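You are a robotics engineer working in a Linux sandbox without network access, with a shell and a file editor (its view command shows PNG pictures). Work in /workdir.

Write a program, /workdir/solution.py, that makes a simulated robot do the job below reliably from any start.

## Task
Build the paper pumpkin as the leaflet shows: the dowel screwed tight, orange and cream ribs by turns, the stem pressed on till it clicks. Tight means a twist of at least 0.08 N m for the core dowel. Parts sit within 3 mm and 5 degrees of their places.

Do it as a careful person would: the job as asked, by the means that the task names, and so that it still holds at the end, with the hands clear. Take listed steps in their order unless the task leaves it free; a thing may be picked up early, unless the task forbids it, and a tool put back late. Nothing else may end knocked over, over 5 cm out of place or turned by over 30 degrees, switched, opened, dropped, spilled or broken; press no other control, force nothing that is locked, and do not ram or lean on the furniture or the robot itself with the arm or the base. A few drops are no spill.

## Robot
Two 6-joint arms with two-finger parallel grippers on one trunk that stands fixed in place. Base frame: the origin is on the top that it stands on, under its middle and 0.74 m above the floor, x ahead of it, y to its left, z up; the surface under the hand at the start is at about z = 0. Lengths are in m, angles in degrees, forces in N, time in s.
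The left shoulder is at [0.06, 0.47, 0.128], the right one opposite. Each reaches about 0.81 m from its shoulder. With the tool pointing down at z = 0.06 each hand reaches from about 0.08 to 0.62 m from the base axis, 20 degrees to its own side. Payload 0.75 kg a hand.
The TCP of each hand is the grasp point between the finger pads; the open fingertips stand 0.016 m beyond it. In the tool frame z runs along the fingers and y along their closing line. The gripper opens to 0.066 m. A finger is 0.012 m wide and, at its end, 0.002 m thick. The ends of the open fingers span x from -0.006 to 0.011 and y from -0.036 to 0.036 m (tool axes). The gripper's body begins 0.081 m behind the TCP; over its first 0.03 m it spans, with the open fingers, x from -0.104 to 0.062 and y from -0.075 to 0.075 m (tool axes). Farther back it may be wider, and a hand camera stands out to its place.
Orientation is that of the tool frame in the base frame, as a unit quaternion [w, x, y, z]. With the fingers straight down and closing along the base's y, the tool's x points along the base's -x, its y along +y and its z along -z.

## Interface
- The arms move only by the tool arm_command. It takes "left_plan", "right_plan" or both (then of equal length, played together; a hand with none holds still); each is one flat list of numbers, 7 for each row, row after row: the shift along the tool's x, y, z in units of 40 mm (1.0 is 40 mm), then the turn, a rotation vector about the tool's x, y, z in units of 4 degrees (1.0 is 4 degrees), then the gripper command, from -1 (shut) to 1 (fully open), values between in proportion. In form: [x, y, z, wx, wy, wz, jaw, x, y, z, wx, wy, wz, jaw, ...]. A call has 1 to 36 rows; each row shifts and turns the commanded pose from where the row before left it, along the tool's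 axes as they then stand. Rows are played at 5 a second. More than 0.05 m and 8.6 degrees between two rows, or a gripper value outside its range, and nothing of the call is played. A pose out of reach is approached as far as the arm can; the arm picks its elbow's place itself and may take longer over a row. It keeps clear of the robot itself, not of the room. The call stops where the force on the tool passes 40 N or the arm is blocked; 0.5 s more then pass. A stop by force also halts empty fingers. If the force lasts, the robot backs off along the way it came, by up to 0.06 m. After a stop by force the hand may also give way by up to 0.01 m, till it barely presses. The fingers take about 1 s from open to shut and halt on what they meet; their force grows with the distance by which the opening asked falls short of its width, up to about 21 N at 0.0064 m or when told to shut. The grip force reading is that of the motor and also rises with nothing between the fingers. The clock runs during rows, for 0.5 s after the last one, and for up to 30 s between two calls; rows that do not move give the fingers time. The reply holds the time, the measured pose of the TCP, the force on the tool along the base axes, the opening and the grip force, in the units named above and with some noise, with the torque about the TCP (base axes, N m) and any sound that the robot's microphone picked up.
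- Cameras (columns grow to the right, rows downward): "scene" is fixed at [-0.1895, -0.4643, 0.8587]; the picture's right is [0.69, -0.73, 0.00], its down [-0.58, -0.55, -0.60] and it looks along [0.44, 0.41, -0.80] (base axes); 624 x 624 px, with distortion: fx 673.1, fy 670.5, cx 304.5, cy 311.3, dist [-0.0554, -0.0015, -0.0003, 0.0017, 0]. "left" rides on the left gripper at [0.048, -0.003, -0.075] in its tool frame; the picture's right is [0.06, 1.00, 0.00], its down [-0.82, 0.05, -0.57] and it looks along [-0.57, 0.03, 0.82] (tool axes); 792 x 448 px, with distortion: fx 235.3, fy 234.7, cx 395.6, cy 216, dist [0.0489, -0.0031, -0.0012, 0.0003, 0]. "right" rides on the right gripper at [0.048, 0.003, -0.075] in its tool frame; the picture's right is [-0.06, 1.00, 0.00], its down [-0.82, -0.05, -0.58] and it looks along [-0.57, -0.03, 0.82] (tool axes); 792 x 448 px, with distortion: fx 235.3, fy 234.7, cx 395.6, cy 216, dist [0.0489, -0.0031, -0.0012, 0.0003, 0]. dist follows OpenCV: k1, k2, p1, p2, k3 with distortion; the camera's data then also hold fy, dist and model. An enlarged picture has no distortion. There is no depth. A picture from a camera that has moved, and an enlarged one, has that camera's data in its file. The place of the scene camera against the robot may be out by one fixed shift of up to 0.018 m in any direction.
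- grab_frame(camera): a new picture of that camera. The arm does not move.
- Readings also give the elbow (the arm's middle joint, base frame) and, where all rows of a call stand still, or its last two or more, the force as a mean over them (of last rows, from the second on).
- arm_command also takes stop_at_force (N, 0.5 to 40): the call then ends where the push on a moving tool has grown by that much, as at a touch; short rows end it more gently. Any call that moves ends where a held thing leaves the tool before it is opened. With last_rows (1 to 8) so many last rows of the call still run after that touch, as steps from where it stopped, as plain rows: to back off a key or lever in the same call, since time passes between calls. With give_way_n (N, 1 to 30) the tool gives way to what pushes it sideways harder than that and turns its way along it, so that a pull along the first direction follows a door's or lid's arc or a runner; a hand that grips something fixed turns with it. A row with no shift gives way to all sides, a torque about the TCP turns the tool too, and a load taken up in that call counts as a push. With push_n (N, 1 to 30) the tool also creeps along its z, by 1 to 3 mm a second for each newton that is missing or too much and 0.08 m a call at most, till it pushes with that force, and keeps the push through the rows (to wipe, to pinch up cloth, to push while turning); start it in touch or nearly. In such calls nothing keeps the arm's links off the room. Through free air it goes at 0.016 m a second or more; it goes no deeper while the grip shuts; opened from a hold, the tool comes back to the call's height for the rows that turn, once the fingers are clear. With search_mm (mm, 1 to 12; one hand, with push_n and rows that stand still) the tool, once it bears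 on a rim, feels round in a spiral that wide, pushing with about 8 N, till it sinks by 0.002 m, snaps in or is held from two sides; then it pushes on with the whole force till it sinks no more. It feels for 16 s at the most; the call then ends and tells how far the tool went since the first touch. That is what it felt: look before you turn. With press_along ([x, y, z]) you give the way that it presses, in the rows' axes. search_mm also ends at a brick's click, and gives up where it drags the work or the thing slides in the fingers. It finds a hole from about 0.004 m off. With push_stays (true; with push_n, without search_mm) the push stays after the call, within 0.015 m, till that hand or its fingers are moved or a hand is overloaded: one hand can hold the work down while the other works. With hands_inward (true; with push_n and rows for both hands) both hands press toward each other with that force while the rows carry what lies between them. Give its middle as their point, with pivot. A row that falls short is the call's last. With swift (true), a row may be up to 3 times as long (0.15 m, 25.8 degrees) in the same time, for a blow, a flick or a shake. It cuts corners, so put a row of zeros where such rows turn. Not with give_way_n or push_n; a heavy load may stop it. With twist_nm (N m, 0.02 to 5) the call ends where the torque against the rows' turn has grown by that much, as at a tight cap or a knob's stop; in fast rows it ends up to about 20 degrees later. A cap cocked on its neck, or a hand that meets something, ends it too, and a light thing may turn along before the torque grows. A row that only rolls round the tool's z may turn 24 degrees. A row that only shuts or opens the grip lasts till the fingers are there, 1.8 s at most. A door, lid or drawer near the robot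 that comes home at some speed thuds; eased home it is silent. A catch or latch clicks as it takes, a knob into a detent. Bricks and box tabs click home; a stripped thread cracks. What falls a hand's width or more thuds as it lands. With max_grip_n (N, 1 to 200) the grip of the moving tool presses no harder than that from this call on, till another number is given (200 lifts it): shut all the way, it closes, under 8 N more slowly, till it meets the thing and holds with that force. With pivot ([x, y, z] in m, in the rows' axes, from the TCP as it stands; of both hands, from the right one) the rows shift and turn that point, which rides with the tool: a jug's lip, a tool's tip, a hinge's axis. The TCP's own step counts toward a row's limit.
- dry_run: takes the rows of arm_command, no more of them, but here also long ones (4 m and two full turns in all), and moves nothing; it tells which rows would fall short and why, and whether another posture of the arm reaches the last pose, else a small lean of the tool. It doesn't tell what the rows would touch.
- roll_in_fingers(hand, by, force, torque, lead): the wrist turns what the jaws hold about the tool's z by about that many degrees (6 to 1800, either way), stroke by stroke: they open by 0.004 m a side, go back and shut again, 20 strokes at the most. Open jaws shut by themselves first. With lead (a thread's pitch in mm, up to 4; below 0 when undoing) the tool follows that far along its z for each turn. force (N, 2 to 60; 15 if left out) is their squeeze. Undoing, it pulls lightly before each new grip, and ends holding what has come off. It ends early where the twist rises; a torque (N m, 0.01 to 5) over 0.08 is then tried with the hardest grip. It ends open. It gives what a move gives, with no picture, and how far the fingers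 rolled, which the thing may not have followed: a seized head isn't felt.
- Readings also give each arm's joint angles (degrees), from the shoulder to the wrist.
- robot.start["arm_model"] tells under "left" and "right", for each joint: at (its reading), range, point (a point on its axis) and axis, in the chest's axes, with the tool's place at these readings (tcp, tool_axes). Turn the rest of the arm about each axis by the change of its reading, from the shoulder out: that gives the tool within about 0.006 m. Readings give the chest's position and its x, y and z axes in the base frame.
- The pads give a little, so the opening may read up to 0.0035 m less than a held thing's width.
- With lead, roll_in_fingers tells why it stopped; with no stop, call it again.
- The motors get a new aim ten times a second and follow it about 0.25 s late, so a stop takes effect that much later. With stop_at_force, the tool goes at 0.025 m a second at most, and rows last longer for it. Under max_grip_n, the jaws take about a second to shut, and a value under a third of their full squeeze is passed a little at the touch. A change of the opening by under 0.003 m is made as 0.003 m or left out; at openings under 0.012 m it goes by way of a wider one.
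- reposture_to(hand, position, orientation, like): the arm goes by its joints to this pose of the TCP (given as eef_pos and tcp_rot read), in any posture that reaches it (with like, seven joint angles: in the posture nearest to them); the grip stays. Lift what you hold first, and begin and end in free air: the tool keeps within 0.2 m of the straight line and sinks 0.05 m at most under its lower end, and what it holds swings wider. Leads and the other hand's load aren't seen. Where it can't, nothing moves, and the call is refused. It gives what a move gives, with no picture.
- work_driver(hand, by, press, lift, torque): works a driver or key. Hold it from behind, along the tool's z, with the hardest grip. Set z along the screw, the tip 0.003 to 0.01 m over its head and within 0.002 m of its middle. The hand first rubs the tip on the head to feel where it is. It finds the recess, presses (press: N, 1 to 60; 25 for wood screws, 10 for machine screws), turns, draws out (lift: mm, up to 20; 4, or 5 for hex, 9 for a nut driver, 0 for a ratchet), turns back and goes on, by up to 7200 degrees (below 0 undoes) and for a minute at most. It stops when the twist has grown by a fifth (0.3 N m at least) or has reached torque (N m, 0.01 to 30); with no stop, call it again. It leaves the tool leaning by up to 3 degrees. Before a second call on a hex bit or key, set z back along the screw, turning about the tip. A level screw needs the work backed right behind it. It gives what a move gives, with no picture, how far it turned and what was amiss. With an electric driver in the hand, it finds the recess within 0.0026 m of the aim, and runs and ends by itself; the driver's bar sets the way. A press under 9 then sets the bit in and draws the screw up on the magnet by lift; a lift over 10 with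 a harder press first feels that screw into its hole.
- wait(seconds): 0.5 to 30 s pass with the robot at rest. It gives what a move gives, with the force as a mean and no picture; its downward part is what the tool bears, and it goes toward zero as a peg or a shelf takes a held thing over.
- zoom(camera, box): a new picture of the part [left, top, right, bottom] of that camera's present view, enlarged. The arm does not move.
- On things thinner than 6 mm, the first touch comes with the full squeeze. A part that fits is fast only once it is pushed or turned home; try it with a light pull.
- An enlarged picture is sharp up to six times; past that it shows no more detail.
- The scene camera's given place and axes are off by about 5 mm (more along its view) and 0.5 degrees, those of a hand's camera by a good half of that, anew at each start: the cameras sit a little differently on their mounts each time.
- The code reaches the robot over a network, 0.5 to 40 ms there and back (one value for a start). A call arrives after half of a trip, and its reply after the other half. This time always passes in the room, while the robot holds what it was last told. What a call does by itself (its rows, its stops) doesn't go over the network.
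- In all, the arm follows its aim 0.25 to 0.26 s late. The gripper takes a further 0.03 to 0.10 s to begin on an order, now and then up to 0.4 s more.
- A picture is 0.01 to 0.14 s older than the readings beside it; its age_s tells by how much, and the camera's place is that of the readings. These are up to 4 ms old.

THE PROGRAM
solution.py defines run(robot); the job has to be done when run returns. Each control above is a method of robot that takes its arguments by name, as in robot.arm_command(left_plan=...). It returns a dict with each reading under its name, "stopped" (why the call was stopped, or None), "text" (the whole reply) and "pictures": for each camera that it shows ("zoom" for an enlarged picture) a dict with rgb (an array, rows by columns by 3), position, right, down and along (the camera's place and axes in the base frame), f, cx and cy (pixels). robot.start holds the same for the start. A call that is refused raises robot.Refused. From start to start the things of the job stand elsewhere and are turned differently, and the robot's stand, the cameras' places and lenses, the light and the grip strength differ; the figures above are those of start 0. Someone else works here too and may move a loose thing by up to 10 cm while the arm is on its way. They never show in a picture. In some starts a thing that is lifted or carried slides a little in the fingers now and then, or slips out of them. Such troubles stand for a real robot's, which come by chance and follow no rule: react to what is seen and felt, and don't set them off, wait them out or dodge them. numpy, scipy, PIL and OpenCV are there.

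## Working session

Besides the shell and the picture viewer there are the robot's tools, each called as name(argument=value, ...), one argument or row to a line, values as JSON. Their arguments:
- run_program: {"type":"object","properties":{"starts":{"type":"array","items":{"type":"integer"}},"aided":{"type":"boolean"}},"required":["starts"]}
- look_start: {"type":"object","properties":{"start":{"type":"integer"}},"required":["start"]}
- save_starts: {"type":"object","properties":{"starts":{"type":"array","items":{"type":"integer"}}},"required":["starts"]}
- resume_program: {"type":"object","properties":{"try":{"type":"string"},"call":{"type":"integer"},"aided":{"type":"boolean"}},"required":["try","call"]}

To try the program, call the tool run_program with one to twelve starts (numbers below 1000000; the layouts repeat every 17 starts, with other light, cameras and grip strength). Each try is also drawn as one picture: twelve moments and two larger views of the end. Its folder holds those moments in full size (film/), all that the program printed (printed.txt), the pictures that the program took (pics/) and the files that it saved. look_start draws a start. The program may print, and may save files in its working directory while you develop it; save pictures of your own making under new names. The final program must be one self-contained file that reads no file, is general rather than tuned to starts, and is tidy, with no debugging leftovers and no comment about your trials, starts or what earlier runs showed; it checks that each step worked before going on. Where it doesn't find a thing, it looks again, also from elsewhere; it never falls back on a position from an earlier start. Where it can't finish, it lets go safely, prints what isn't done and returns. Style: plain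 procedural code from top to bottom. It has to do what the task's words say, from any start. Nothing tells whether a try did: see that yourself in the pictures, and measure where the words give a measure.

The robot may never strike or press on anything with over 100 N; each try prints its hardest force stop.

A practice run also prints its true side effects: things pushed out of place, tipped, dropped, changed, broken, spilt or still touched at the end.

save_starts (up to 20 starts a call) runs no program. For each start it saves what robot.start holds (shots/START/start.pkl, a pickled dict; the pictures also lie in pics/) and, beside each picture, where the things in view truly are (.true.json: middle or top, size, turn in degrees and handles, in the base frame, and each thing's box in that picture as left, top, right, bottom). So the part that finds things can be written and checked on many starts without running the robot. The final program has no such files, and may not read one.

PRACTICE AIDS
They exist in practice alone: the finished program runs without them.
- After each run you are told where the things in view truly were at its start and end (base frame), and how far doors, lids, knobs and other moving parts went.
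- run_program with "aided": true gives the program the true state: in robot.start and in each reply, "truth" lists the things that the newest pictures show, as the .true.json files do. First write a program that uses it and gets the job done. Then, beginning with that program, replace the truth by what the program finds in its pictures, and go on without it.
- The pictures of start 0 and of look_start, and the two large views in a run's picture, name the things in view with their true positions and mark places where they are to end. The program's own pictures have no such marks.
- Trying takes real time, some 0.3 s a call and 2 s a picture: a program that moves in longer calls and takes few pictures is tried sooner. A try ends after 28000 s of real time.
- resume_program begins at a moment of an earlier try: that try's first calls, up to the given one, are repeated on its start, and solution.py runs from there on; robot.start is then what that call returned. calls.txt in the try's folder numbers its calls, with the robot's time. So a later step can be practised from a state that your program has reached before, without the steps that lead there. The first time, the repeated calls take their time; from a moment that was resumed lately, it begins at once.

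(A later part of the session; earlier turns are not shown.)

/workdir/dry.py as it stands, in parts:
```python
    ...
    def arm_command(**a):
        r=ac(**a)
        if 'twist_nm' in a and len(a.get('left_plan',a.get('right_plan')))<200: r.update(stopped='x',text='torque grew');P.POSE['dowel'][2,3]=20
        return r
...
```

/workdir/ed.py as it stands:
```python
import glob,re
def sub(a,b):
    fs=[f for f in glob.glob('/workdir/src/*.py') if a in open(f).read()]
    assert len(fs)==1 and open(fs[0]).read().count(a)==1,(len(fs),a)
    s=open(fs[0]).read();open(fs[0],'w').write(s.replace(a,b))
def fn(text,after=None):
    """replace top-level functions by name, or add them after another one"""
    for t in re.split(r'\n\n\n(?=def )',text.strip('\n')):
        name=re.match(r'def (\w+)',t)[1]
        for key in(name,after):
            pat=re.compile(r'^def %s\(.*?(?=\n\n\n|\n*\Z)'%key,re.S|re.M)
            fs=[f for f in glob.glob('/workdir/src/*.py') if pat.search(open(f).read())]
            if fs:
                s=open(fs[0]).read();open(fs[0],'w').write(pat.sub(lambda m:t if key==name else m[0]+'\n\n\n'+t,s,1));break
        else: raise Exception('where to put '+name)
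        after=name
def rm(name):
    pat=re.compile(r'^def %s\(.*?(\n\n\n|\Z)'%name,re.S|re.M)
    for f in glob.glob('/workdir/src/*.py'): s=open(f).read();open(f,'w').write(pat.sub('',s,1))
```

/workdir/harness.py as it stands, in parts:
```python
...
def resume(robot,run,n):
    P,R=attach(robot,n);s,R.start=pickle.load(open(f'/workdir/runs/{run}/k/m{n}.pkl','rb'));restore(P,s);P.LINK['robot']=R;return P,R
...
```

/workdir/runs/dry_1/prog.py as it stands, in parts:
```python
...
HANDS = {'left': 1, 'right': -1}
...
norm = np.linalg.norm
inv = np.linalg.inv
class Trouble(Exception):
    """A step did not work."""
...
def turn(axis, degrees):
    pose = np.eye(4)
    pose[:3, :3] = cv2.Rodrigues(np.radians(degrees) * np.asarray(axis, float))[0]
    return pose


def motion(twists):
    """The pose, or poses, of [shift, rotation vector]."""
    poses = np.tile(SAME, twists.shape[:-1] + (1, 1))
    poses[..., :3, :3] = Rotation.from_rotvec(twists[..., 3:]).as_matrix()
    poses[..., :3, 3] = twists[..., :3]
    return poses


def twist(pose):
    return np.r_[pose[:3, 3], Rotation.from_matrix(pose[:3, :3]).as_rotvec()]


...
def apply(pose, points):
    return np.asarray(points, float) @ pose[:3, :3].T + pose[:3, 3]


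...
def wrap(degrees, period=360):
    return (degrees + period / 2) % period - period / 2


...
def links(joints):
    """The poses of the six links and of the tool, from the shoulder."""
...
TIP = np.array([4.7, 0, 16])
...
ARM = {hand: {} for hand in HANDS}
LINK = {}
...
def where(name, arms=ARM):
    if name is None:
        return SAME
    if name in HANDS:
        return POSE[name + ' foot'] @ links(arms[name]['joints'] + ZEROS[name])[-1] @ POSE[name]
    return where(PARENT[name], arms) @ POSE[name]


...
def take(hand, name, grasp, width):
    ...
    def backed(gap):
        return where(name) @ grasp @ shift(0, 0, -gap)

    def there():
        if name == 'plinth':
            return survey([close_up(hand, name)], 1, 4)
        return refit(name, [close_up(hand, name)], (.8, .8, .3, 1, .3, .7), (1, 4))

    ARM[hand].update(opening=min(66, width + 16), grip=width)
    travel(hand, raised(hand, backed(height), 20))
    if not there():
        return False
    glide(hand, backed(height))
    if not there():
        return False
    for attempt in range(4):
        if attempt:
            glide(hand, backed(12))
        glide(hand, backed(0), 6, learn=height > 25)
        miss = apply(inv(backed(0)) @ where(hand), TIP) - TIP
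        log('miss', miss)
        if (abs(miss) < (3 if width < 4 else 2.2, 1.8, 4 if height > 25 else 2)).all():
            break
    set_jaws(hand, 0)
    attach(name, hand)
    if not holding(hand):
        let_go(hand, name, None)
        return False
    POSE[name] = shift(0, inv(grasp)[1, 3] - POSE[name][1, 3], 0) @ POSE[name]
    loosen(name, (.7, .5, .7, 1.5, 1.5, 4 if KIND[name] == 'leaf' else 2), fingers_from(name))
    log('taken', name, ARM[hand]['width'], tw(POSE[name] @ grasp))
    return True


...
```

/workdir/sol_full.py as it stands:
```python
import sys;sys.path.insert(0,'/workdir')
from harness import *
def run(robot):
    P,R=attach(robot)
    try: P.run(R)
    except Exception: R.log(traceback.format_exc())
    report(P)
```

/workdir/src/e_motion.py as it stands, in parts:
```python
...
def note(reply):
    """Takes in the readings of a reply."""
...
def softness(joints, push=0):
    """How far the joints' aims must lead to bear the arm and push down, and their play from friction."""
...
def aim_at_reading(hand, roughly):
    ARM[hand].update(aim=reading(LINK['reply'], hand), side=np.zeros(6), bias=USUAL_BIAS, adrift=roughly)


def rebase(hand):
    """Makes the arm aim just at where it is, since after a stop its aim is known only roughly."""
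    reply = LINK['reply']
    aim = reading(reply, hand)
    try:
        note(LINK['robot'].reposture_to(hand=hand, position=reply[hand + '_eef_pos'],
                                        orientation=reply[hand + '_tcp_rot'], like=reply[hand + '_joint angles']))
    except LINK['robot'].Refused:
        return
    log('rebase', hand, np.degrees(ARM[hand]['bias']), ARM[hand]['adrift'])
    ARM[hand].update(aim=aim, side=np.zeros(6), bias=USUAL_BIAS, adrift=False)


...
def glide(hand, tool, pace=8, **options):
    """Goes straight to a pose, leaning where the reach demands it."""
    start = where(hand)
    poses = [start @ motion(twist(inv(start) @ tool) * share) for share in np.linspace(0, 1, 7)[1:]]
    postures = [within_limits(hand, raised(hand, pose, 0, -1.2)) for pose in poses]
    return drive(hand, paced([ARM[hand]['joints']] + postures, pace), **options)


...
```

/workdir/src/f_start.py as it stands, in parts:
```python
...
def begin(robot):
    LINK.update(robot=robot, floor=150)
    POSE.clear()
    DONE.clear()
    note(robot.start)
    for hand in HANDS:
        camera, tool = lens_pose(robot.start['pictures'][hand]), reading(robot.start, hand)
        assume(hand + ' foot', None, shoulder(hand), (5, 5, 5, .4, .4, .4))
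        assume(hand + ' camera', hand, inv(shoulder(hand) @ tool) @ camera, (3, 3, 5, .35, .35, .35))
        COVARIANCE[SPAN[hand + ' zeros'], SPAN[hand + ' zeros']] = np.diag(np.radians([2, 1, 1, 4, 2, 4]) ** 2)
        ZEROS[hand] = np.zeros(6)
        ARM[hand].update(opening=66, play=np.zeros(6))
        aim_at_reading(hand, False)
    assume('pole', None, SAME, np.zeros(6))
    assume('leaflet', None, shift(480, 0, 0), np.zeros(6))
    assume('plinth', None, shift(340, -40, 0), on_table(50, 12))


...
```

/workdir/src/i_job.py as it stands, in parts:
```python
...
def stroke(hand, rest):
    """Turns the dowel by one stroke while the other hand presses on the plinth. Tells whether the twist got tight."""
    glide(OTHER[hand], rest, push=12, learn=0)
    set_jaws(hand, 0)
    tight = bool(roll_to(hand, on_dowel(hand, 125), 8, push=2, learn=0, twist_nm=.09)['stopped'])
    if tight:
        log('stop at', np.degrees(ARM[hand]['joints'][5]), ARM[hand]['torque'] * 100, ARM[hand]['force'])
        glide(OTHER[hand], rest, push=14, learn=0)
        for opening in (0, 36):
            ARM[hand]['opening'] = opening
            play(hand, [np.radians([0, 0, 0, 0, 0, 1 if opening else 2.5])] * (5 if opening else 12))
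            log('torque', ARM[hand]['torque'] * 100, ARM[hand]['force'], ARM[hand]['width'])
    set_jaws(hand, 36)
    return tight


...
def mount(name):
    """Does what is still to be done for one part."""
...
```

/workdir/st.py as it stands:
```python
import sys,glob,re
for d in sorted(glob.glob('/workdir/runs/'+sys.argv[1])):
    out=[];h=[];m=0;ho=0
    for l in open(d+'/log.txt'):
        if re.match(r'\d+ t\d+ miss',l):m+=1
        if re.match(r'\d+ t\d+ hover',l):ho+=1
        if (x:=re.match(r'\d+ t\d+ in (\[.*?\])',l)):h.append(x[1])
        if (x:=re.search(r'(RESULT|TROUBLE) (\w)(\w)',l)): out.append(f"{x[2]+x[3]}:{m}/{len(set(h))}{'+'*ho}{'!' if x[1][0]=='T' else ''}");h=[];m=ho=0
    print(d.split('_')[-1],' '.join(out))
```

```bash
cd /workdir && python3 - <<'EOF'
from ed import *
fn('''
def play(hand, aims, **options):
    """Sends the arm's aim through these poses, a row each. A stop makes both arms aim at where they are."""
    arm, rows = ARM[hand], []
    for aim in aims:
        step = twist(inv(arm['aim']) @ aim)
        for left in range(int(max(norm(step[:3]) / 48, np.degrees(norm(step[3:])) / 8.4)) + 1, 0, -1):
            step = twist(inv(arm['aim']) @ aim) / left
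            arm['aim'] = arm['aim'] @ motion(step)
            rows.append([*step[:3] / 40, *np.degrees(step[3:]) / 4, np.clip(arm['opening'] / 33 - 1, -1, 1)])
    for first in range(0, len(rows), 36):
        reply = note(LINK['robot'].arm_command(**{hand + '_plan': np.ravel(rows[first:first + 36]).tolist()}, **options))
        if reply['stopped']:
            for side in HANDS:
                aim_at_reading(side, True)
            if 'torque grew' in reply['text']:
                break
            raise Trouble(f'the {hand} arm was stopped')
        if 'out of reach' in reply['text']:
            aim_at_reading(hand, True)
            raise Trouble(f'the {hand} arm fell short')
        if 'leant' in reply['text']:
            if first + 36 < len(rows):
                aim_at_reading(hand, True)
            raise Trouble(f'the {hand} arm met something')
    return reply


def drive(hand, postures, push=0, learn=1, **options):
    """Takes the arm through the postures, a row each, leading every joint by its sag and its play.

    In free air, a share of what the arm misses at the end is learnt for the next move."""
    arm, aims = ARM[hand], []
    for before, joints in zip([arm['joints'], *postures], postures):
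        lead, spare = softness(joints, push)
        arm['side'] = np.clip(arm['side'] + np.degrees(joints - before) / .03, -1, 1)
        aims.append(links(joints + lead + arm['bias'] + arm['side'] * (spare + arm['play']))[-1])
    reply = play(hand, aims, **options)
    miss = learn * np.clip(postures[-1] - arm['joints'], -.03, .03)
    arm['bias'] = arm['bias'] + .33 * miss * abs(arm['side'])
    arm['play'] = np.clip(arm['play'] + .08 * miss * arm['side'], -spare / 2, spare / 2)
    return reply
''')
sub("""        for opening in (0, 36):
            ARM[hand]['opening'] = opening
            play(hand, [np.radians([0, 0, 0, 0, 0, 1 if opening else 2.5])] * (5 if opening else 12))
""","""        for opening, angles in ((0, np.linspace(0, 25, 11)), (36, range(1, 6))):
            ARM[hand]['opening'] = opening
            play(hand, [ARM[hand]['aim'] @ turn(Z, angle) for angle in angles])
""")
sub("""    glide(hand, backed(height))
    if not there():
        return False
    for attempt in range(4):
        if attempt:
            glide(hand, backed(12))
        glide(hand, backed(0), 6, learn=height > 25)
        miss = apply(inv(backed(0)) @ where(hand), TIP) - TIP
        log('miss', miss)
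        if (abs(miss) < (3 if width < 4 else 2.2, 1.8, 4 if height > 25 else 2)).all():
            break
""","""    glide(hand, backed(height))
    if not there():
        return False
    for _ in range(3):
        if miss()[:2].max() > 3.5:
            glide(hand, backed(height))
    for attempt in range(4):
        if attempt:
            glide(hand, backed(12 if miss()[2] < 8 else height))
        glide(hand, backed(0), 6, learn=height > 25)
        log('miss', apply(inv(backed(0)) @ where(hand), TIP) - TIP)
        if (miss() < (3 if width < 4 else 2.2, 1.8, 4 if height > 25 else 2)).all():
            break
""")
sub("""    def there():
""","""    def miss():
        return abs(apply(inv(backed(0)) @ where(hand), TIP) - TIP)

    def there():
""")
EOF
(python3 dry.py 14 7 & python3 dry.py 1 12; wait); grep -h "MARK in dowel" runs/040_start{7,14,1}/log.txt
cat > solution.py <<'EOF'
import sys;sys.path.insert(0,'/workdir')
from harness import *
import json
def run(robot):
    run,n=open('/workdir/at.txt').read().split()
    P,R=resume(robot,run,int(n))
    for h in P.HANDS: P.ARM[h].setdefault('adrift',False)
    P.note(robot.start)
    lg=P.log
    def log(*a):
        t={x['name']:x['yaw'] for x in R.truth}
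        lg(*a,'REL',round(P.wrap(t.get('core dowel',0)-t.get('pumpkin plinth',0))) if a[0]=='stroke' else '')
    P.log=log
    try: P.mount('dowel');P.mount('orange rib 1')
    except Exception: R.log(traceback.format_exc())
EOF
```

```text
1 ok 547 cpu 28 [215. -10.]
14 ok 576 cpu 32 [215.   0.]
7 ok 545 cpu 28 [215. -10.]
12 ok 575 cpu 35 [215.   0.]
116 t201 MARK in dowel
136 t239 MARK in dowel
117 t198 MARK in dowel
```

```bash
cd /workdir && echo "040_start7 116" > at.txt
```

```text
(no output)
```

resume_program(
  try="040_start7",
  call=116,
  aided=true,
)

```text
start 7: the program ran to its end; ended at 373 s after 91 calls; force stops 0; side effects: none; picture: runs/041_start7/film.png
truly, at the start (base frame, m): pumpkin plinth middle [0.283, -0.025, 0.016], turned -104.0 degrees; orange pumpkin rib middle [0.217, 0.144, 0.062], turned -80.0 degrees; cream pumpkin rib middle [0.21, -0.258, 0.062], turned -87.0 degrees; orange pumpkin rib middle [0.259, 0.151, 0.062], turned -80.0 degrees; cream pumpkin rib middle [0.253, -0.256, 0.062], turned -87.0 degrees; orange pumpkin rib middle [0.301, 0.159, 0.062], turned -80.0 degrees; cream pumpkin rib middle [0.296, -0.254, 0.062], turned -87.0 degrees; orange pumpkin rib middle [0.344, 0.166, 0.062], turned -80.0 degrees; cream pumpkin rib middle [0.339, -0.252, 0.062], turned -87.0 degrees; orange pumpkin rib middle [0.386, 0.174, 0.062], turned -80.0 degrees; cream pumpkin rib middle [0.382, -0.25, 0.062], turned -87.0 degrees; pumpkin crown middle [0.201, 0.319, 0.015], turned -21.0 degrees; pumpkin leaf middle [0.222, -0.368, 0.022], turned 176.0 degrees; pumpkin leaf middle [0.301, -0.359, 0.022], turned -87.0 degrees; core dowel middle [0.326, 0.277, 0.07], turned 100.0 degrees; pumpkin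 stem middle [0.359, -0.454, 0.017], turned -114.0 degrees
truly, at the end (base frame, m): pumpkin plinth middle [0.215, -0.003, 0.016], turned -105.0 degrees; orange pumpkin rib middle [0.163, -0.006, 0.064], turned -177.0 degrees; cream pumpkin rib middle [0.21, -0.258, 0.062], turned -87.0 degrees; orange pumpkin rib middle [0.259, 0.151, 0.062], turned -80.0 degrees; cream pumpkin rib middle [0.253, -0.256, 0.062], turned -87.0 degrees; orange pumpkin rib middle [0.301, 0.159, 0.062], turned -80.0 degrees; cream pumpkin rib middle [0.296, -0.254, 0.062], turned -87.0 degrees; orange pumpkin rib middle [0.344, 0.166, 0.062], turned -80.0 degrees; cream pumpkin rib middle [0.339, -0.252, 0.062], turned -87.0 degrees; orange pumpkin rib middle [0.386, 0.174, 0.062], turned -80.0 degrees; cream pumpkin rib middle [0.382, -0.25, 0.062], turned -87.0 degrees; pumpkin crown middle [0.201, 0.319, 0.015], turned -21.0 degrees; pumpkin leaf middle [0.222, -0.368, 0.022], turned 176.0 degrees; pumpkin leaf middle [0.301, -0.359, 0.022], turned -87.0 degrees; core dowel middle [0.215, -0.003, 0.086], turned 58.0 degrees; right rib rack middle [0.299, -0.306, 0.014], turned -87.0 degrees
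```

```bash
cd /workdir && python3 lg.py '041*' | grep -v "^   " | sed -E 's/stroke \[[^ ]+ [^ ]+ ([^ ]+)[^]]*\]/gap \1/; s/ tilt 0..//' | cut -c1-120
```

```text
== 041_start7
118 RESULT dowel True [-0.0 -0.0 0 0.0 -0.0 -0.3] REL 
119 hold [44 36 97 64 71 -85] 61.0 REL 
125 gap 23.5 [215.7 -4.2 -0.0 | yaw -31.4] [-3.9 -3.5 7.6] REL 164
133 gap 22.8 [213.2 1.2 -0.0 | yaw -33.3] [2.9 3.1 6.8] REL -119
142 gap 21.9 [211.9 1.8 -0.0 | yaw -32.3] [-2.4 -4.0 16.5] REL -45
151 gap 20.9 [211.1 1.8 0.0 | yaw -32.2] [0.9 2.6 17.8] REL 30
156 TEXT arm_command stopped in row 31 (left hand): the torque grew by the amount asked
156 stop at 69.8 [23 12 -18] [0.7 -2.2 1.7] REL 
158 torque [10 1 13] [2.1 -4.7 4.6] 16.8 REL 
159 torque [27 13 1] [0.5 -4.2 1.8] 35.7 REL 
162 gap 20.3 [211.8 2.1 0.0 | yaw -32.6] [-3 -2 15.2] REL 163
166 TEXT arm_command stopped in row 3 (left hand): the torque grew by the amount asked
166 stop at -10.4 [18 9 -15] [-0.9 -0.3 0.1] REL 
168 torque [20 13 19] [0.8 -0.5 1] 16.5 REL 
169 torque [17 14 6] [0.1 -1.5 1.1] 35.5 REL 
172 gap 20.3 [212.1 1.9 0.0 | yaw -32.6] [-3.4 -2.1 13.7] REL 163
175 rebase left [0 0.5 -0.3 0 -0.1 0] True REL 
177 rebase right [0 0.5 -0.3 0 -0.1 0] True REL 
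178 MARK done dowel
178 plan orange rib 1 left [46.7 -0 94 0 180 0] [-64 3 109 -0 68 17] REL 
183 miss [0.3 -0.8 1.6] REL 
184 taken orange rib 1 2.0 [-0.8 -0.7 -2.7 -0.4 -0.3 -0.0] REL 
185 MARK held orange rib 1
194 in [-2.1 -1 15.7] [0.3 2.4 13.6] 12.5 REL 
194 hover [-2.1 -1 15.7] REL 
200 in [0.2 -0.5 20.3] [-0.7 -0.7 8.9] 0.7 REL 
203 seat [-0.3 0.4 0.7] [-0.4 0.1 -0.0] [0.9 -8.3 13.3] REL 
205 MARK in orange rib 1
207 RESULT orange rib 1 True [-0.1 0.5 0.7 0.1 0.0 0.0] REL 
207 MARK done orange rib 1
```

```bash
cd /workdir && python3 - <<'EOF'
from ed import *
sub("side=np.zeros(6), bias=USUAL_BIAS, adrift=roughly)","side=np.zeros(6), adrift=roughly)")
sub("    ARM[hand].update(aim=aim, side=np.zeros(6), bias=USUAL_BIAS, adrift=False)","    ARM[hand].update(aim=aim, side=np.zeros(6), bias=ARM[hand]['bias'] if ARM[hand]['adrift'] else USUAL_BIAS, adrift=False)")
sub("miss = learn * np.clip(","miss = learn * (not arm['adrift']) * np.clip(")
sub("ARM[hand].update(opening=66, play=np.zeros(6))","ARM[hand].update(opening=66, bias=USUAL_BIAS, play=np.zeros(6))")
EOF
cp sol_full.py solution.py; python3 dry.py 6
```

```text
6 ok 565 cpu 32 [215.   5.]
```

run_program(
  starts=[6,8,11,13,15,16,29,31],
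)

```text
start 6: the program ran to its end; ended at 1217 s after 786 calls; force stops 0; side effects: none; picture: runs/042_start6/film.png
truly, at the start (base frame, m): pumpkin plinth middle [0.306, -0.072, 0.016], turned -114.0 degrees; orange pumpkin rib middle [0.241, 0.155, 0.062], turned -90.0 degrees; cream pumpkin rib middle [0.238, -0.266, 0.062], turned -83.0 degrees; orange pumpkin rib middle [0.284, 0.155, 0.062], turned -90.0 degrees; cream pumpkin rib middle [0.281, -0.261, 0.062], turned -83.0 degrees; orange pumpkin rib middle [0.327, 0.155, 0.062], turned -90.0 degrees; cream pumpkin rib middle [0.323, -0.256, 0.062], turned -83.0 degrees; orange pumpkin rib middle [0.37, 0.156, 0.062], turned -90.0 degrees; cream pumpkin rib middle [0.366, -0.251, 0.062], turned -83.0 degrees; orange pumpkin rib middle [0.413, 0.156, 0.062], turned -90.0 degrees; cream pumpkin rib middle [0.409, -0.245, 0.062], turned -83.0 degrees; pumpkin crown middle [0.18, 0.13, 0.004], turned -97.0 degrees; pumpkin leaf middle [0.268, -0.436, 0.014], turned 132.0 degrees; pumpkin leaf middle [0.336, -0.36, 0.022], turned -83.0 degrees; core dowel middle [0.371, 0.268, 0.07], turned 90.0 degrees; pumpkin stem middle [0.487, -0.362, 0.017], turned -34.0 degrees
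truly, at the end (base frame, m): pumpkin plinth middle [0.216, 0.005, 0.016], turned -120.0 degrees; orange pumpkin rib middle [0.267, -0.006, 0.064], turned -13.0 degrees; cream pumpkin rib middle [0.251, -0.034, 0.064], turned -48.0 degrees; orange pumpkin rib middle [0.168, -0.016, 0.064], turned -156.0 degrees; cream pumpkin rib middle [0.264, 0.026, 0.064], turned 23.0 degrees; orange pumpkin rib middle [0.221, -0.047, 0.064], turned -84.0 degrees; cream pumpkin rib middle [0.165, 0.017, 0.064], turned 167.0 degrees; orange pumpkin rib middle [0.243, 0.05, 0.064], turned 60.0 degrees; cream pumpkin rib middle [0.19, -0.04, 0.064], turned -120.0 degrees; orange pumpkin rib middle [0.182, 0.044, 0.064], turned 132.0 degrees; cream pumpkin rib middle [0.211, 0.057, 0.064], turned 96.0 degrees; pumpkin crown middle [0.216, 0.005, 0.124], turned -120.0 degrees; pumpkin leaf middle [0.188, 0.01, 0.132], turned 171.0 degrees; pumpkin leaf middle [0.237, 0.024, 0.14], turned 42.0 degrees; core dowel middle [0.216, 0.005, 0.086], turned 46.0 degrees; pumpkin stem middle [0.216, 0.005, 0.162], turned 19.0 degrees
Trying again: the orange rib 1 does not go in.
The pumpkin is built.

start 8: the program ran to its end; ended at 989 s after 617 calls; force stops 0; side effects: none; picture: runs/042_start8/film.png
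truly, at the start (base frame, m): pumpkin plinth middle [0.323, -0.016, 0.016], turned -89.0 degrees; orange pumpkin rib middle [0.287, 0.171, 0.062], turned -94.0 degrees; cream pumpkin rib middle [0.295, -0.244, 0.062], turned -90.0 degrees; orange pumpkin rib middle [0.33, 0.168, 0.062], turned -94.0 degrees; cream pumpkin rib middle [0.338, -0.244, 0.062], turned -90.0 degrees; orange pumpkin rib middle [0.373, 0.165, 0.062], turned -94.0 degrees; cream pumpkin rib middle [0.381, -0.245, 0.062], turned -90.0 degrees; orange pumpkin rib middle [0.416, 0.162, 0.062], turned -94.0 degrees; cream pumpkin rib middle [0.424, -0.245, 0.062], turned -90.0 degrees; orange pumpkin rib middle [0.459, 0.159, 0.062], turned -94.0 degrees; cream pumpkin rib middle [0.467, -0.245, 0.062], turned -90.0 degrees; pumpkin crown middle [0.211, 0.031, 0.004], turned 12.0 degrees; pumpkin leaf middle [0.254, -0.394, 0.011], turned 72.0 degrees; pumpkin leaf middle [0.38, -0.35, 0.022], turned -90.0 degrees; core dowel middle [0.426, 0.274, 0.07], turned 86.0 degrees; pumpkin stem middle [0.437, -0.437, 0.017], turned 90.0 degrees
truly, at the end (base frame, m): pumpkin plinth middle [0.211, 0.011, 0.016], turned -94.0 degrees; orange pumpkin rib middle [0.177, -0.03, 0.064], turned -130.0 degrees; cream pumpkin rib middle [0.259, -0.009, 0.064], turned -23.0 degrees; orange pumpkin rib middle [0.162, 0.031, 0.064], turned 158.0 degrees; cream pumpkin rib middle [0.16, -0.002, 0.064], turned -166.0 degrees; orange pumpkin rib middle [0.238, -0.034, 0.064], turned -58.0 degrees; cream pumpkin rib middle [0.183, 0.055, 0.064], turned 122.0 degrees; orange pumpkin rib middle [0.261, 0.023, 0.064], turned 14.0 degrees; cream pumpkin rib middle [0.208, -0.041, 0.064], turned -94.0 degrees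; orange pumpkin rib middle [0.214, 0.063, 0.064], turned 86.0 degrees; cream pumpkin rib middle [0.244, 0.051, 0.064], turned 50.0 degrees; pumpkin crown middle [0.211, 0.011, 0.124], turned 14.0 degrees; pumpkin leaf middle [0.188, -0.005, 0.139], turned -145.0 degrees; pumpkin leaf middle [0.238, 0.001, 0.132], turned -21.0 degrees; core dowel middle [0.211, 0.011, 0.086], turned 25.0 degrees; pumpkin stem middle [0.211, 0.011, 0.162], turned 164.0 degrees
Trying again: the leaf 2 does not sit in its place.
Trying again: the orange rib 1 does not sit in its place.
Giving up: the orange rib 1 does not sit in its place. Not done: the last check.

start 11: the program ran to its end; ended at 952 s after 620 calls; force stops 0; side effects: none; picture: runs/042_start11/film.png
truly, at the start (base frame, m): pumpkin plinth middle [0.313, -0.027, 0.016], turned -67.0 degrees; orange pumpkin rib middle [0.249, 0.145, 0.062], turned -86.0 degrees; cream pumpkin rib middle [0.273, -0.247, 0.062], turned -90.0 degrees; orange pumpkin rib middle [0.292, 0.148, 0.062], turned -86.0 degrees; cream pumpkin rib middle [0.316, -0.247, 0.062], turned -90.0 degrees; orange pumpkin rib middle [0.335, 0.151, 0.062], turned -86.0 degrees; cream pumpkin rib middle [0.359, -0.247, 0.062], turned -90.0 degrees; orange pumpkin rib middle [0.378, 0.153, 0.062], turned -86.0 degrees; cream pumpkin rib middle [0.402, -0.247, 0.062], turned -90.0 degrees; orange pumpkin rib middle [0.421, 0.156, 0.062], turned -86.0 degrees; cream pumpkin rib middle [0.445, -0.247, 0.062], turned -90.0 degrees; pumpkin crown middle [0.443, -0.006, 0.004], turned -91.0 degrees; pumpkin leaf middle [0.151, -0.346, 0.002], turned 120.0 degrees; pumpkin leaf middle [0.359, -0.352, 0.022], turned -90.0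 degrees; core dowel middle [0.373, 0.266, 0.07], turned 94.0 degrees; pumpkin stem middle [0.363, -0.446, 0.017], turned 96.0 degrees
truly, at the end (base frame, m): pumpkin plinth middle [0.212, 0.004, 0.016], turned -68.0 degrees; orange pumpkin rib middle [0.172, -0.029, 0.064], turned -140.0 degrees; cream pumpkin rib middle [0.256, -0.023, 0.064], turned -32.0 degrees; orange pumpkin rib middle [0.264, 0.008, 0.064], turned 4.0 degrees; cream pumpkin rib middle [0.252, 0.038, 0.064], turned 40.0 degrees; orange pumpkin rib middle [0.167, 0.032, 0.064], turned 148.0 degrees; cream pumpkin rib middle [0.192, 0.052, 0.064], turned 112.0 degrees; orange pumpkin rib middle [0.232, -0.044, 0.064], turned -67.0 degrees; cream pumpkin rib middle [0.16, 0.001, 0.064], turned -176.0 degrees; orange pumpkin rib middle [0.224, 0.055, 0.064], turned 76.0 degrees; cream pumpkin rib middle [0.199, -0.046, 0.064], turned -104.0 degrees; pumpkin crown middle [0.212, 0.004, 0.124], turned -67.0 degrees; pumpkin leaf middle [0.185, -0.006, 0.14], turned -158.0 degrees; pumpkin leaf middle [0.236, -0.01, 0.132], turned -31.0 degrees; core dowel middle [0.212, 0.004, 0.086], turned 28.0 degrees; pumpkin stem middle [0.212, 0.004, 0.162], turned 153.0 degrees
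The pumpkin is built.

start 13: the program ran to its end; ended at 952 s after 622 calls; force stops 0; side effects: none; picture: runs/042_start13/film.png
truly, at the start (base frame, m): pumpkin plinth middle [0.324, -0.04, 0.016], turned -100.0 degrees; orange pumpkin rib middle [0.254, 0.158, 0.062], turned -87.0 degrees; cream pumpkin rib middle [0.22, -0.269, 0.062], turned -81.0 degrees; orange pumpkin rib middle [0.297, 0.16, 0.062], turned -87.0 degrees; cream pumpkin rib middle [0.262, -0.262, 0.062], turned -81.0 degrees; orange pumpkin rib middle [0.34, 0.162, 0.062], turned -87.0 degrees; cream pumpkin rib middle [0.305, -0.255, 0.062], turned -81.0 degrees; orange pumpkin rib middle [0.383, 0.164, 0.062], turned -87.0 degrees; cream pumpkin rib middle [0.347, -0.248, 0.062], turned -81.0 degrees; orange pumpkin rib middle [0.426, 0.166, 0.062], turned -87.0 degrees; cream pumpkin rib middle [0.389, -0.241, 0.062], turned -81.0 degrees; pumpkin crown middle [0.168, 0.096, 0.004], turned -147.0 degrees; pumpkin leaf middle [0.253, -0.408, 0.021], turned 127.0 degrees; pumpkin leaf middle [0.322, -0.358, 0.022], turned -81.0 degrees; core dowel middle [0.38, 0.276, 0.07], turned 93.0 degrees; pumpkin stem middle [0.478, -0.404, 0.017], turned -87.0 degrees
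truly, at the end (base frame, m): pumpkin plinth middle [0.215, 0.008, 0.016], turned -99.0 degrees; orange pumpkin rib middle [0.178, -0.029, 0.064], turned -135.0 degrees; cream pumpkin rib middle [0.261, -0.016, 0.064], turned -27.0 degrees; orange pumpkin rib middle [0.168, 0.032, 0.064], turned 153.0 degrees; cream pumpkin rib middle [0.163, -0.001, 0.064], turned -171.0 degrees; orange pumpkin rib middle [0.266, 0.016, 0.064], turned 9.0 degrees; cream pumpkin rib middle [0.194, 0.056, 0.064], turned 117.0 degrees; orange pumpkin rib middle [0.238, -0.039, 0.064], turned -63.0 degrees; cream pumpkin rib middle [0.252, 0.044, 0.064], turned 45.0 degrees; orange pumpkin rib middle [0.223, 0.06, 0.064], turned 81.0 degrees; cream pumpkin rib middle [0.206, -0.044, 0.064], turned -100.0 degrees; pumpkin crown middle [0.215, 0.008, 0.124], turned -172.0 degrees; pumpkin leaf middle [0.201, 0.032, 0.132], turned 119.0 degrees; pumpkin leaf middle [0.243, 0.003, 0.14], turned -8.0 degrees; core dowel middle [0.215, 0.008, 0.086], turned 32.0 degrees; pumpkin stem middle [0.215, 0.008, 0.162], turned -20.0 degrees
The pumpkin is built.

start 15: the program ran to its end; ended at 380 s after 236 calls; force stops 0; side effects: none; picture: runs/042_start15/film.png
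truly, at the start (base frame, m): pumpkin plinth middle [0.397, -0.076, 0.016], turned -68.0 degrees; orange pumpkin rib middle [0.296, 0.148, 0.062], turned -80.0 degrees; cream pumpkin rib middle [0.256, -0.26, 0.062], turned -84.0 degrees; orange pumpkin rib middle [0.338, 0.156, 0.062], turned -80.0 degrees; cream pumpkin rib middle [0.299, -0.256, 0.062], turned -84.0 degrees; orange pumpkin rib middle [0.381, 0.163, 0.062], turned -80.0 degrees; cream pumpkin rib middle [0.342, -0.252, 0.062], turned -84.0 degrees; orange pumpkin rib middle [0.423, 0.17, 0.062], turned -80.0 degrees; cream pumpkin rib middle [0.384, -0.247, 0.062], turned -84.0 degrees; orange pumpkin rib middle [0.465, 0.177, 0.062], turned -80.0 degrees; cream pumpkin rib middle [0.427, -0.243, 0.062], turned -84.0 degrees; pumpkin crown middle [0.195, 0.019, 0.004], turned -60.0 degrees; pumpkin leaf middle [0.282, -0.363, 0.022], turned -84.0 degrees; pumpkin leaf middle [0.352, -0.356, 0.022], turned -84.0 degrees; core dowel middle [0.406, 0.281, 0.07], turned 100.0 degrees; pumpkin stem middle [0.553, -0.296, 0.017], turned 47.0 degrees
truly, at the end (base frame, m): pumpkin plinth middle [0.397, -0.076, 0.016], turned -68.0 degrees; orange pumpkin rib middle [0.296, 0.148, 0.062], turned -80.0 degrees; cream pumpkin rib middle [0.256, -0.26, 0.062], turned -84.0 degrees; orange pumpkin rib middle [0.338, 0.156, 0.062], turned -80.0 degrees; cream pumpkin rib middle [0.299, -0.256, 0.062], turned -84.0 degrees; orange pumpkin rib middle [0.381, 0.163, 0.062], turned -80.0 degrees; cream pumpkin rib middle [0.342, -0.252, 0.062], turned -84.0 degrees; orange pumpkin rib middle [0.423, 0.17, 0.062], turned -80.0 degrees; cream pumpkin rib middle [0.384, -0.247, 0.062], turned -84.0 degrees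; orange pumpkin rib middle [0.465, 0.177, 0.062], turned -80.0 degrees; cream pumpkin rib middle [0.427, -0.243, 0.062], turned -84.0 degrees; pumpkin crown middle [0.195, 0.019, 0.004], turned -60.0 degrees; pumpkin leaf middle [0.282, -0.363, 0.022], turned -84.0 degrees; pumpkin leaf middle [0.352, -0.356, 0.022], turned -84.0 degrees; core dowel middle [0.406, 0.281, 0.07], turned 100.0 degrees; pumpkin stem middle [0.553, -0.296, 0.017], turned 47.0 degrees
Trying again: not to be found: stem.
Trying again: not to be found: stem.
Giving up: not to be found: stem. Not done: dowel, orange rib 1, orange rib 2, orange rib 3, orange rib 4, orange rib 5, cream rib 1, cream rib 2, cream rib 3, cream rib 4, cream rib 5, crown, leaf 1, leaf 2, stem.

start 16: the program ran to its end; ended at 902 s after 598 calls; force stops 0; side effects: none; picture: runs/042_start16/film.png
truly, at the start (base frame, m): pumpkin plinth middle [0.282, -0.033, 0.016], turned -115.0 degrees; orange pumpkin rib middle [0.237, 0.158, 0.062], turned -90.0 degrees; cream pumpkin rib middle [0.263, -0.256, 0.062], turned -95.0 degrees; orange pumpkin rib middle [0.28, 0.158, 0.062], turned -90.0 degrees; cream pumpkin rib middle [0.305, -0.259, 0.062], turned -95.0 degrees; orange pumpkin rib middle [0.323, 0.158, 0.062], turned -90.0 degrees; cream pumpkin rib middle [0.348, -0.263, 0.062], turned -95.0 degrees; orange pumpkin rib middle [0.366, 0.158, 0.062], turned -90.0 degrees; cream pumpkin rib middle [0.391, -0.266, 0.062], turned -95.0 degrees; orange pumpkin rib middle [0.409, 0.158, 0.062], turned -90.0 degrees; cream pumpkin rib middle [0.434, -0.27, 0.062], turned -95.0 degrees; pumpkin crown middle [0.177, 0.195, 0.004], turned -101.0 degrees; pumpkin leaf middle [0.153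, -0.359, 0.002], turned 170.0 degrees; pumpkin leaf middle [0.34, -0.368, 0.022], turned -95.0 degrees; core dowel middle [0.368, 0.27, 0.07], turned 90.0 degrees; pumpkin stem middle [0.386, -0.371, 0.035], turned 110.0 degrees
truly, at the end (base frame, m): pumpkin plinth middle [0.217, 0.004, 0.016], turned -119.0 degrees; orange pumpkin rib middle [0.169, -0.017, 0.064], turned -155.0 degrees; cream pumpkin rib middle [0.252, -0.034, 0.064], turned -47.0 degrees; orange pumpkin rib middle [0.268, -0.005, 0.064], turned -11.0 degrees; cream pumpkin rib middle [0.264, 0.027, 0.064], turned 25.0 degrees; orange pumpkin rib middle [0.225, -0.047, 0.064], turned -83.0 degrees; cream pumpkin rib middle [0.166, 0.015, 0.064], turned 169.0 degrees; orange pumpkin rib middle [0.242, 0.05, 0.064], turned 61.0 degrees; cream pumpkin rib middle [0.191, -0.041, 0.064], turned -119.0 degrees; orange pumpkin rib middle [0.181, 0.043, 0.064], turned 133.0 degrees; cream pumpkin rib middle [0.21, 0.057, 0.064], turned 97.0 degrees; pumpkin crown middle [0.217, 0.005, 0.124], turned -83.0 degrees; pumpkin leaf middle [0.189, 0.001, 0.139], turned -173.0 degrees; pumpkin leaf middle [0.236, -0.016, 0.132], turned -46.0 degrees; core dowel middle [0.217, 0.004, 0.086], turned 27.0 degrees; pumpkin stem middle [0.217, 0.004, 0.162], turned 171.0 degrees
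The pumpkin is built.

start 29: the program ran to its end; ended at 1055 s after 706 calls; force stops 0; side effects: none; picture: runs/042_start29/film.png
truly, at the start (base frame, m): pumpkin plinth middle [0.292, -0.06, 0.016], turned -73.0 degrees; orange pumpkin rib middle [0.214, 0.174, 0.062], turned -106.0 degrees; cream pumpkin rib middle [0.238, -0.245, 0.062], turned -98.0 degrees; orange pumpkin rib middle [0.255, 0.162, 0.062], turned -106.0 degrees; cream pumpkin rib middle [0.28, -0.251, 0.062], turned -98.0 degrees; orange pumpkin rib middle [0.296, 0.151, 0.062], turned -106.0 degrees; cream pumpkin rib middle [0.323, -0.257, 0.062], turned -98.0 degrees; orange pumpkin rib middle [0.338, 0.139, 0.062], turned -106.0 degrees; cream pumpkin rib middle [0.365, -0.263, 0.062], turned -98.0 degrees; orange pumpkin rib middle [0.379, 0.128, 0.062], turned -106.0 degrees; cream pumpkin rib middle [0.408, -0.269, 0.062], turned -98.0 degrees; pumpkin crown middle [0.273, 0.066, 0.004], turned -160.0 degrees; pumpkin leaf middle [0.171, -0.334, 0.002], turned 114.0 degrees; pumpkin leaf middle [0.308, -0.361, 0.022], turned -98.0 degrees; core dowel middle [0.37, 0.247, 0.07], turned 74.0 degrees; pumpkin stem middle [0.383, -0.341, 0.035], turned -119.0 degrees
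truly, at the end (base frame, m): pumpkin plinth middle [0.22, 0.007, 0.016], turned -76.0 degrees; orange pumpkin rib middle [0.176, -0.02, 0.064], turned -148.0 degrees; cream pumpkin rib middle [0.26, -0.028, 0.064], turned -41.0 degrees; orange pumpkin rib middle [0.272, 0.002, 0.064], turned -5.0 degrees; cream pumpkin rib middle [0.266, 0.031, 0.064], turned 32.0 degrees; orange pumpkin rib middle [0.18, 0.041, 0.064], turned 140.0 degrees; cream pumpkin rib middle [0.168, 0.011, 0.064], turned 175.0 degrees; orange pumpkin rib middle [0.232, -0.044, 0.064], turned -76.0 degrees; cream pumpkin rib middle [0.208, 0.057, 0.064], turned 104.0 degrees; orange pumpkin rib middle [0.24, 0.055, 0.064], turned 68.0 degrees; cream pumpkin rib middle [0.2, -0.042, 0.064], turned -112.0 degrees; pumpkin crown middle [0.22, 0.006, 0.124], turned 175.0 degrees; pumpkin leaf middle [0.193, -0.001, 0.14], turned -164.0 degrees; pumpkin leaf middle [0.242, -0.011, 0.132], turned -39.0 degrees; core dowel middle [0.22, 0.007, 0.086], turned 40.0 degrees; pumpkin stem middle [0.22, 0.007, 0.162], turned -70.0 degrees
The pumpkin is built.

start 31: the program ran to its end; ended at 1122 s after 726 calls; force stops 0; side effects: none; picture: runs/042_start31/film.png
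truly, at the start (base frame, m): pumpkin plinth middle [0.337, -0.057, 0.016], turned -98.0 degrees; orange pumpkin rib middle [0.228, 0.166, 0.062], turned -92.0 degrees; cream pumpkin rib middle [0.193, -0.286, 0.062], turned -69.0 degrees; orange pumpkin rib middle [0.271, 0.165, 0.062], turned -92.0 degrees; cream pumpkin rib middle [0.233, -0.271, 0.062], turned -69.0 degrees; orange pumpkin rib middle [0.314, 0.163, 0.062], turned -92.0 degrees; cream pumpkin rib middle [0.273, -0.255, 0.062], turned -69.0 degrees; orange pumpkin rib middle [0.357, 0.161, 0.062], turned -92.0 degrees; cream pumpkin rib middle [0.313, -0.239, 0.062], turned -69.0 degrees; orange pumpkin rib middle [0.4, 0.159, 0.062], turned -92.0 degrees; cream pumpkin rib middle [0.353, -0.223, 0.062], turned -69.0 degrees; pumpkin crown middle [0.314, 0.078, 0.004], turned -104.0 degrees; pumpkin leaf middle [0.219, -0.474, 0.01], turned -91.0 degrees; pumpkin leaf middle [0.311, -0.353, 0.022], turned -69.0 degrees; core dowel middle [0.364, 0.273, 0.07], turned 88.0 degrees; pumpkin stem middle [0.395, -0.359, 0.035], turned 7.0 degrees
truly, at the end (base frame, m): pumpkin plinth middle [0.212, 0.0, 0.016], turned -98.0 degrees; orange pumpkin rib middle [0.176, -0.037, 0.064], turned -134.0 degrees; cream pumpkin rib middle [0.205, -0.052, 0.064], turned -98.0 degrees; orange pumpkin rib middle [0.165, 0.023, 0.064], turned 154.0 degrees; cream pumpkin rib middle [0.259, -0.023, 0.064], turned -27.0 degrees; orange pumpkin rib middle [0.264, 0.008, 0.064], turned 10.0 degrees; cream pumpkin rib middle [0.249, 0.037, 0.064], turned 46.0 degrees; orange pumpkin rib middle [0.22, 0.051, 0.064], turned 82.0 degrees; cream pumpkin rib middle [0.186, 0.045, 0.064], turned 118.0 degrees; orange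 pumpkin rib middle [0.237, -0.047, 0.064], turned -62.0 degrees; cream pumpkin rib middle [0.161, -0.012, 0.064], turned -170.0 degrees; pumpkin crown middle [0.212, 0.0, 0.124], turned -97.0 degrees; pumpkin leaf middle [0.188, -0.015, 0.139], turned -150.0 degrees; pumpkin leaf middle [0.237, -0.013, 0.132], turned -27.0 degrees; core dowel middle [0.212, 0.0, 0.086], turned 53.0 degrees; pumpkin stem middle [0.212, 0.0, 0.162], turned 55.0 degrees
The pumpkin is built.
```

```bash
cd /workdir; python3 st.py '042*'; grep "TROUBLE\|GIVE\|Error" runs/042_*/log.txt | cut -c10-130
```

```text
start11 do:2/2+ or:1/2+ or:1/1 or:1/1 or:1/1 or:1/1 cr:1/1 cr:1/1 cr:1/1 cr:1/1 cr:1/1 cr:1/1 le:1/1 le:3/2+ st:1/1 st:0/0 le:0/0 le:0/0 le:0/0 le:0/0
start13 do:3/1 or:1/3++ or:1/1 or:1/1 or:1/1 or:1/1 cr:1/1 cr:1/1 cr:1/2+ cr:1/1 cr:2/1 cr:1/1 le:1/1+ le:1/1 st:1/1 st:0/0 le:0/0 le:0/0
start15 fi:0/0! fi:0/0!
start16 do:2/1 or:1/1 or:1/1 or:1/1 or:1/1 or:1/1 cr:1/2+ cr:1/2+ cr:1/1 cr:1/3++ cr:1/2+ cr:1/1 le:1/1 le:1/1 st:1/1 st:0/0 le:0/0 le:0/0
start29 do:3/1 or:1/1 or:1/1 or:1/1 or:1/1+ or:1/1 cr:1/1 cr:1/3++ cr:1/1 cr:1/2+ cr:1/1 cr:1/1 le:1/2+ le:1/1+ st:1/2+ st:0/0 le:0/0 le:0/0 le:0/0 le:0/0 le:0/0 le:0/0 le:0/0 le:0/0 le:0/0 le:0/0
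start31 do:5/1 or:1/1 or:1/1 or:1/2+ or:1/1 or:1/1 cr:1/1 cr:1/1 cr:1/1 cr:1/4+++ cr:1/1 cr:1/1 le:1/1 le:1/2+ st:1/1 st:0/0 le:0/0 le:0/0 le:0/0 le:0/0 le:0/0 le:0/0
start6 do:4/4+++ or:1/9+++++++++! or:0/1 or:1/2+ or:1/1 or:1/1 or:1/1 cr:1/2++ cr:1/3++ cr:1/2+ cr:1/1 cr:1/1 cr:1/1 le:1/1 le:1/1 st:1/1 st:0/0 le:0/0 le:0/0 le:0/0 le:0/0 le:0/0 le:0/0 le:0/0 le:0/0 le:0/0 le:0/0
start8 do:3/1 or:1/2+ or:1/1 or:1/1 or:1/1 or:1/1 cr:1/1 cr:1/1 cr:1/1 cr:1/1 cr:1/1 cr:1/1 cr:0/0 le:1/1 le:1/1 st:1/1 st:0/0 le:0/0 le:0/0 le:0/0 le:0/0 ch:0/0! ch:0/0!
start15/log.txt:99 t159 TROUBLE find not to be found: stem
start15/log.txt:157 t249 TROUBLE find not to be found: stem
start15/log.txt:234 t376 GIVE UP Traceback (most recent call last):
start6/log.txt:289 t479 TROUBLE orange rib 1 the orange rib 1 does not go in
start8/log.txt:611 t949 TROUBLE check_all the leaf 2 does not sit in its place
start8/log.txt:613 t949 TROUBLE check_all the orange rib 1 does not sit in its place
start8/log.txt:615 t949 GIVE UP Traceback (most recent call last):
```

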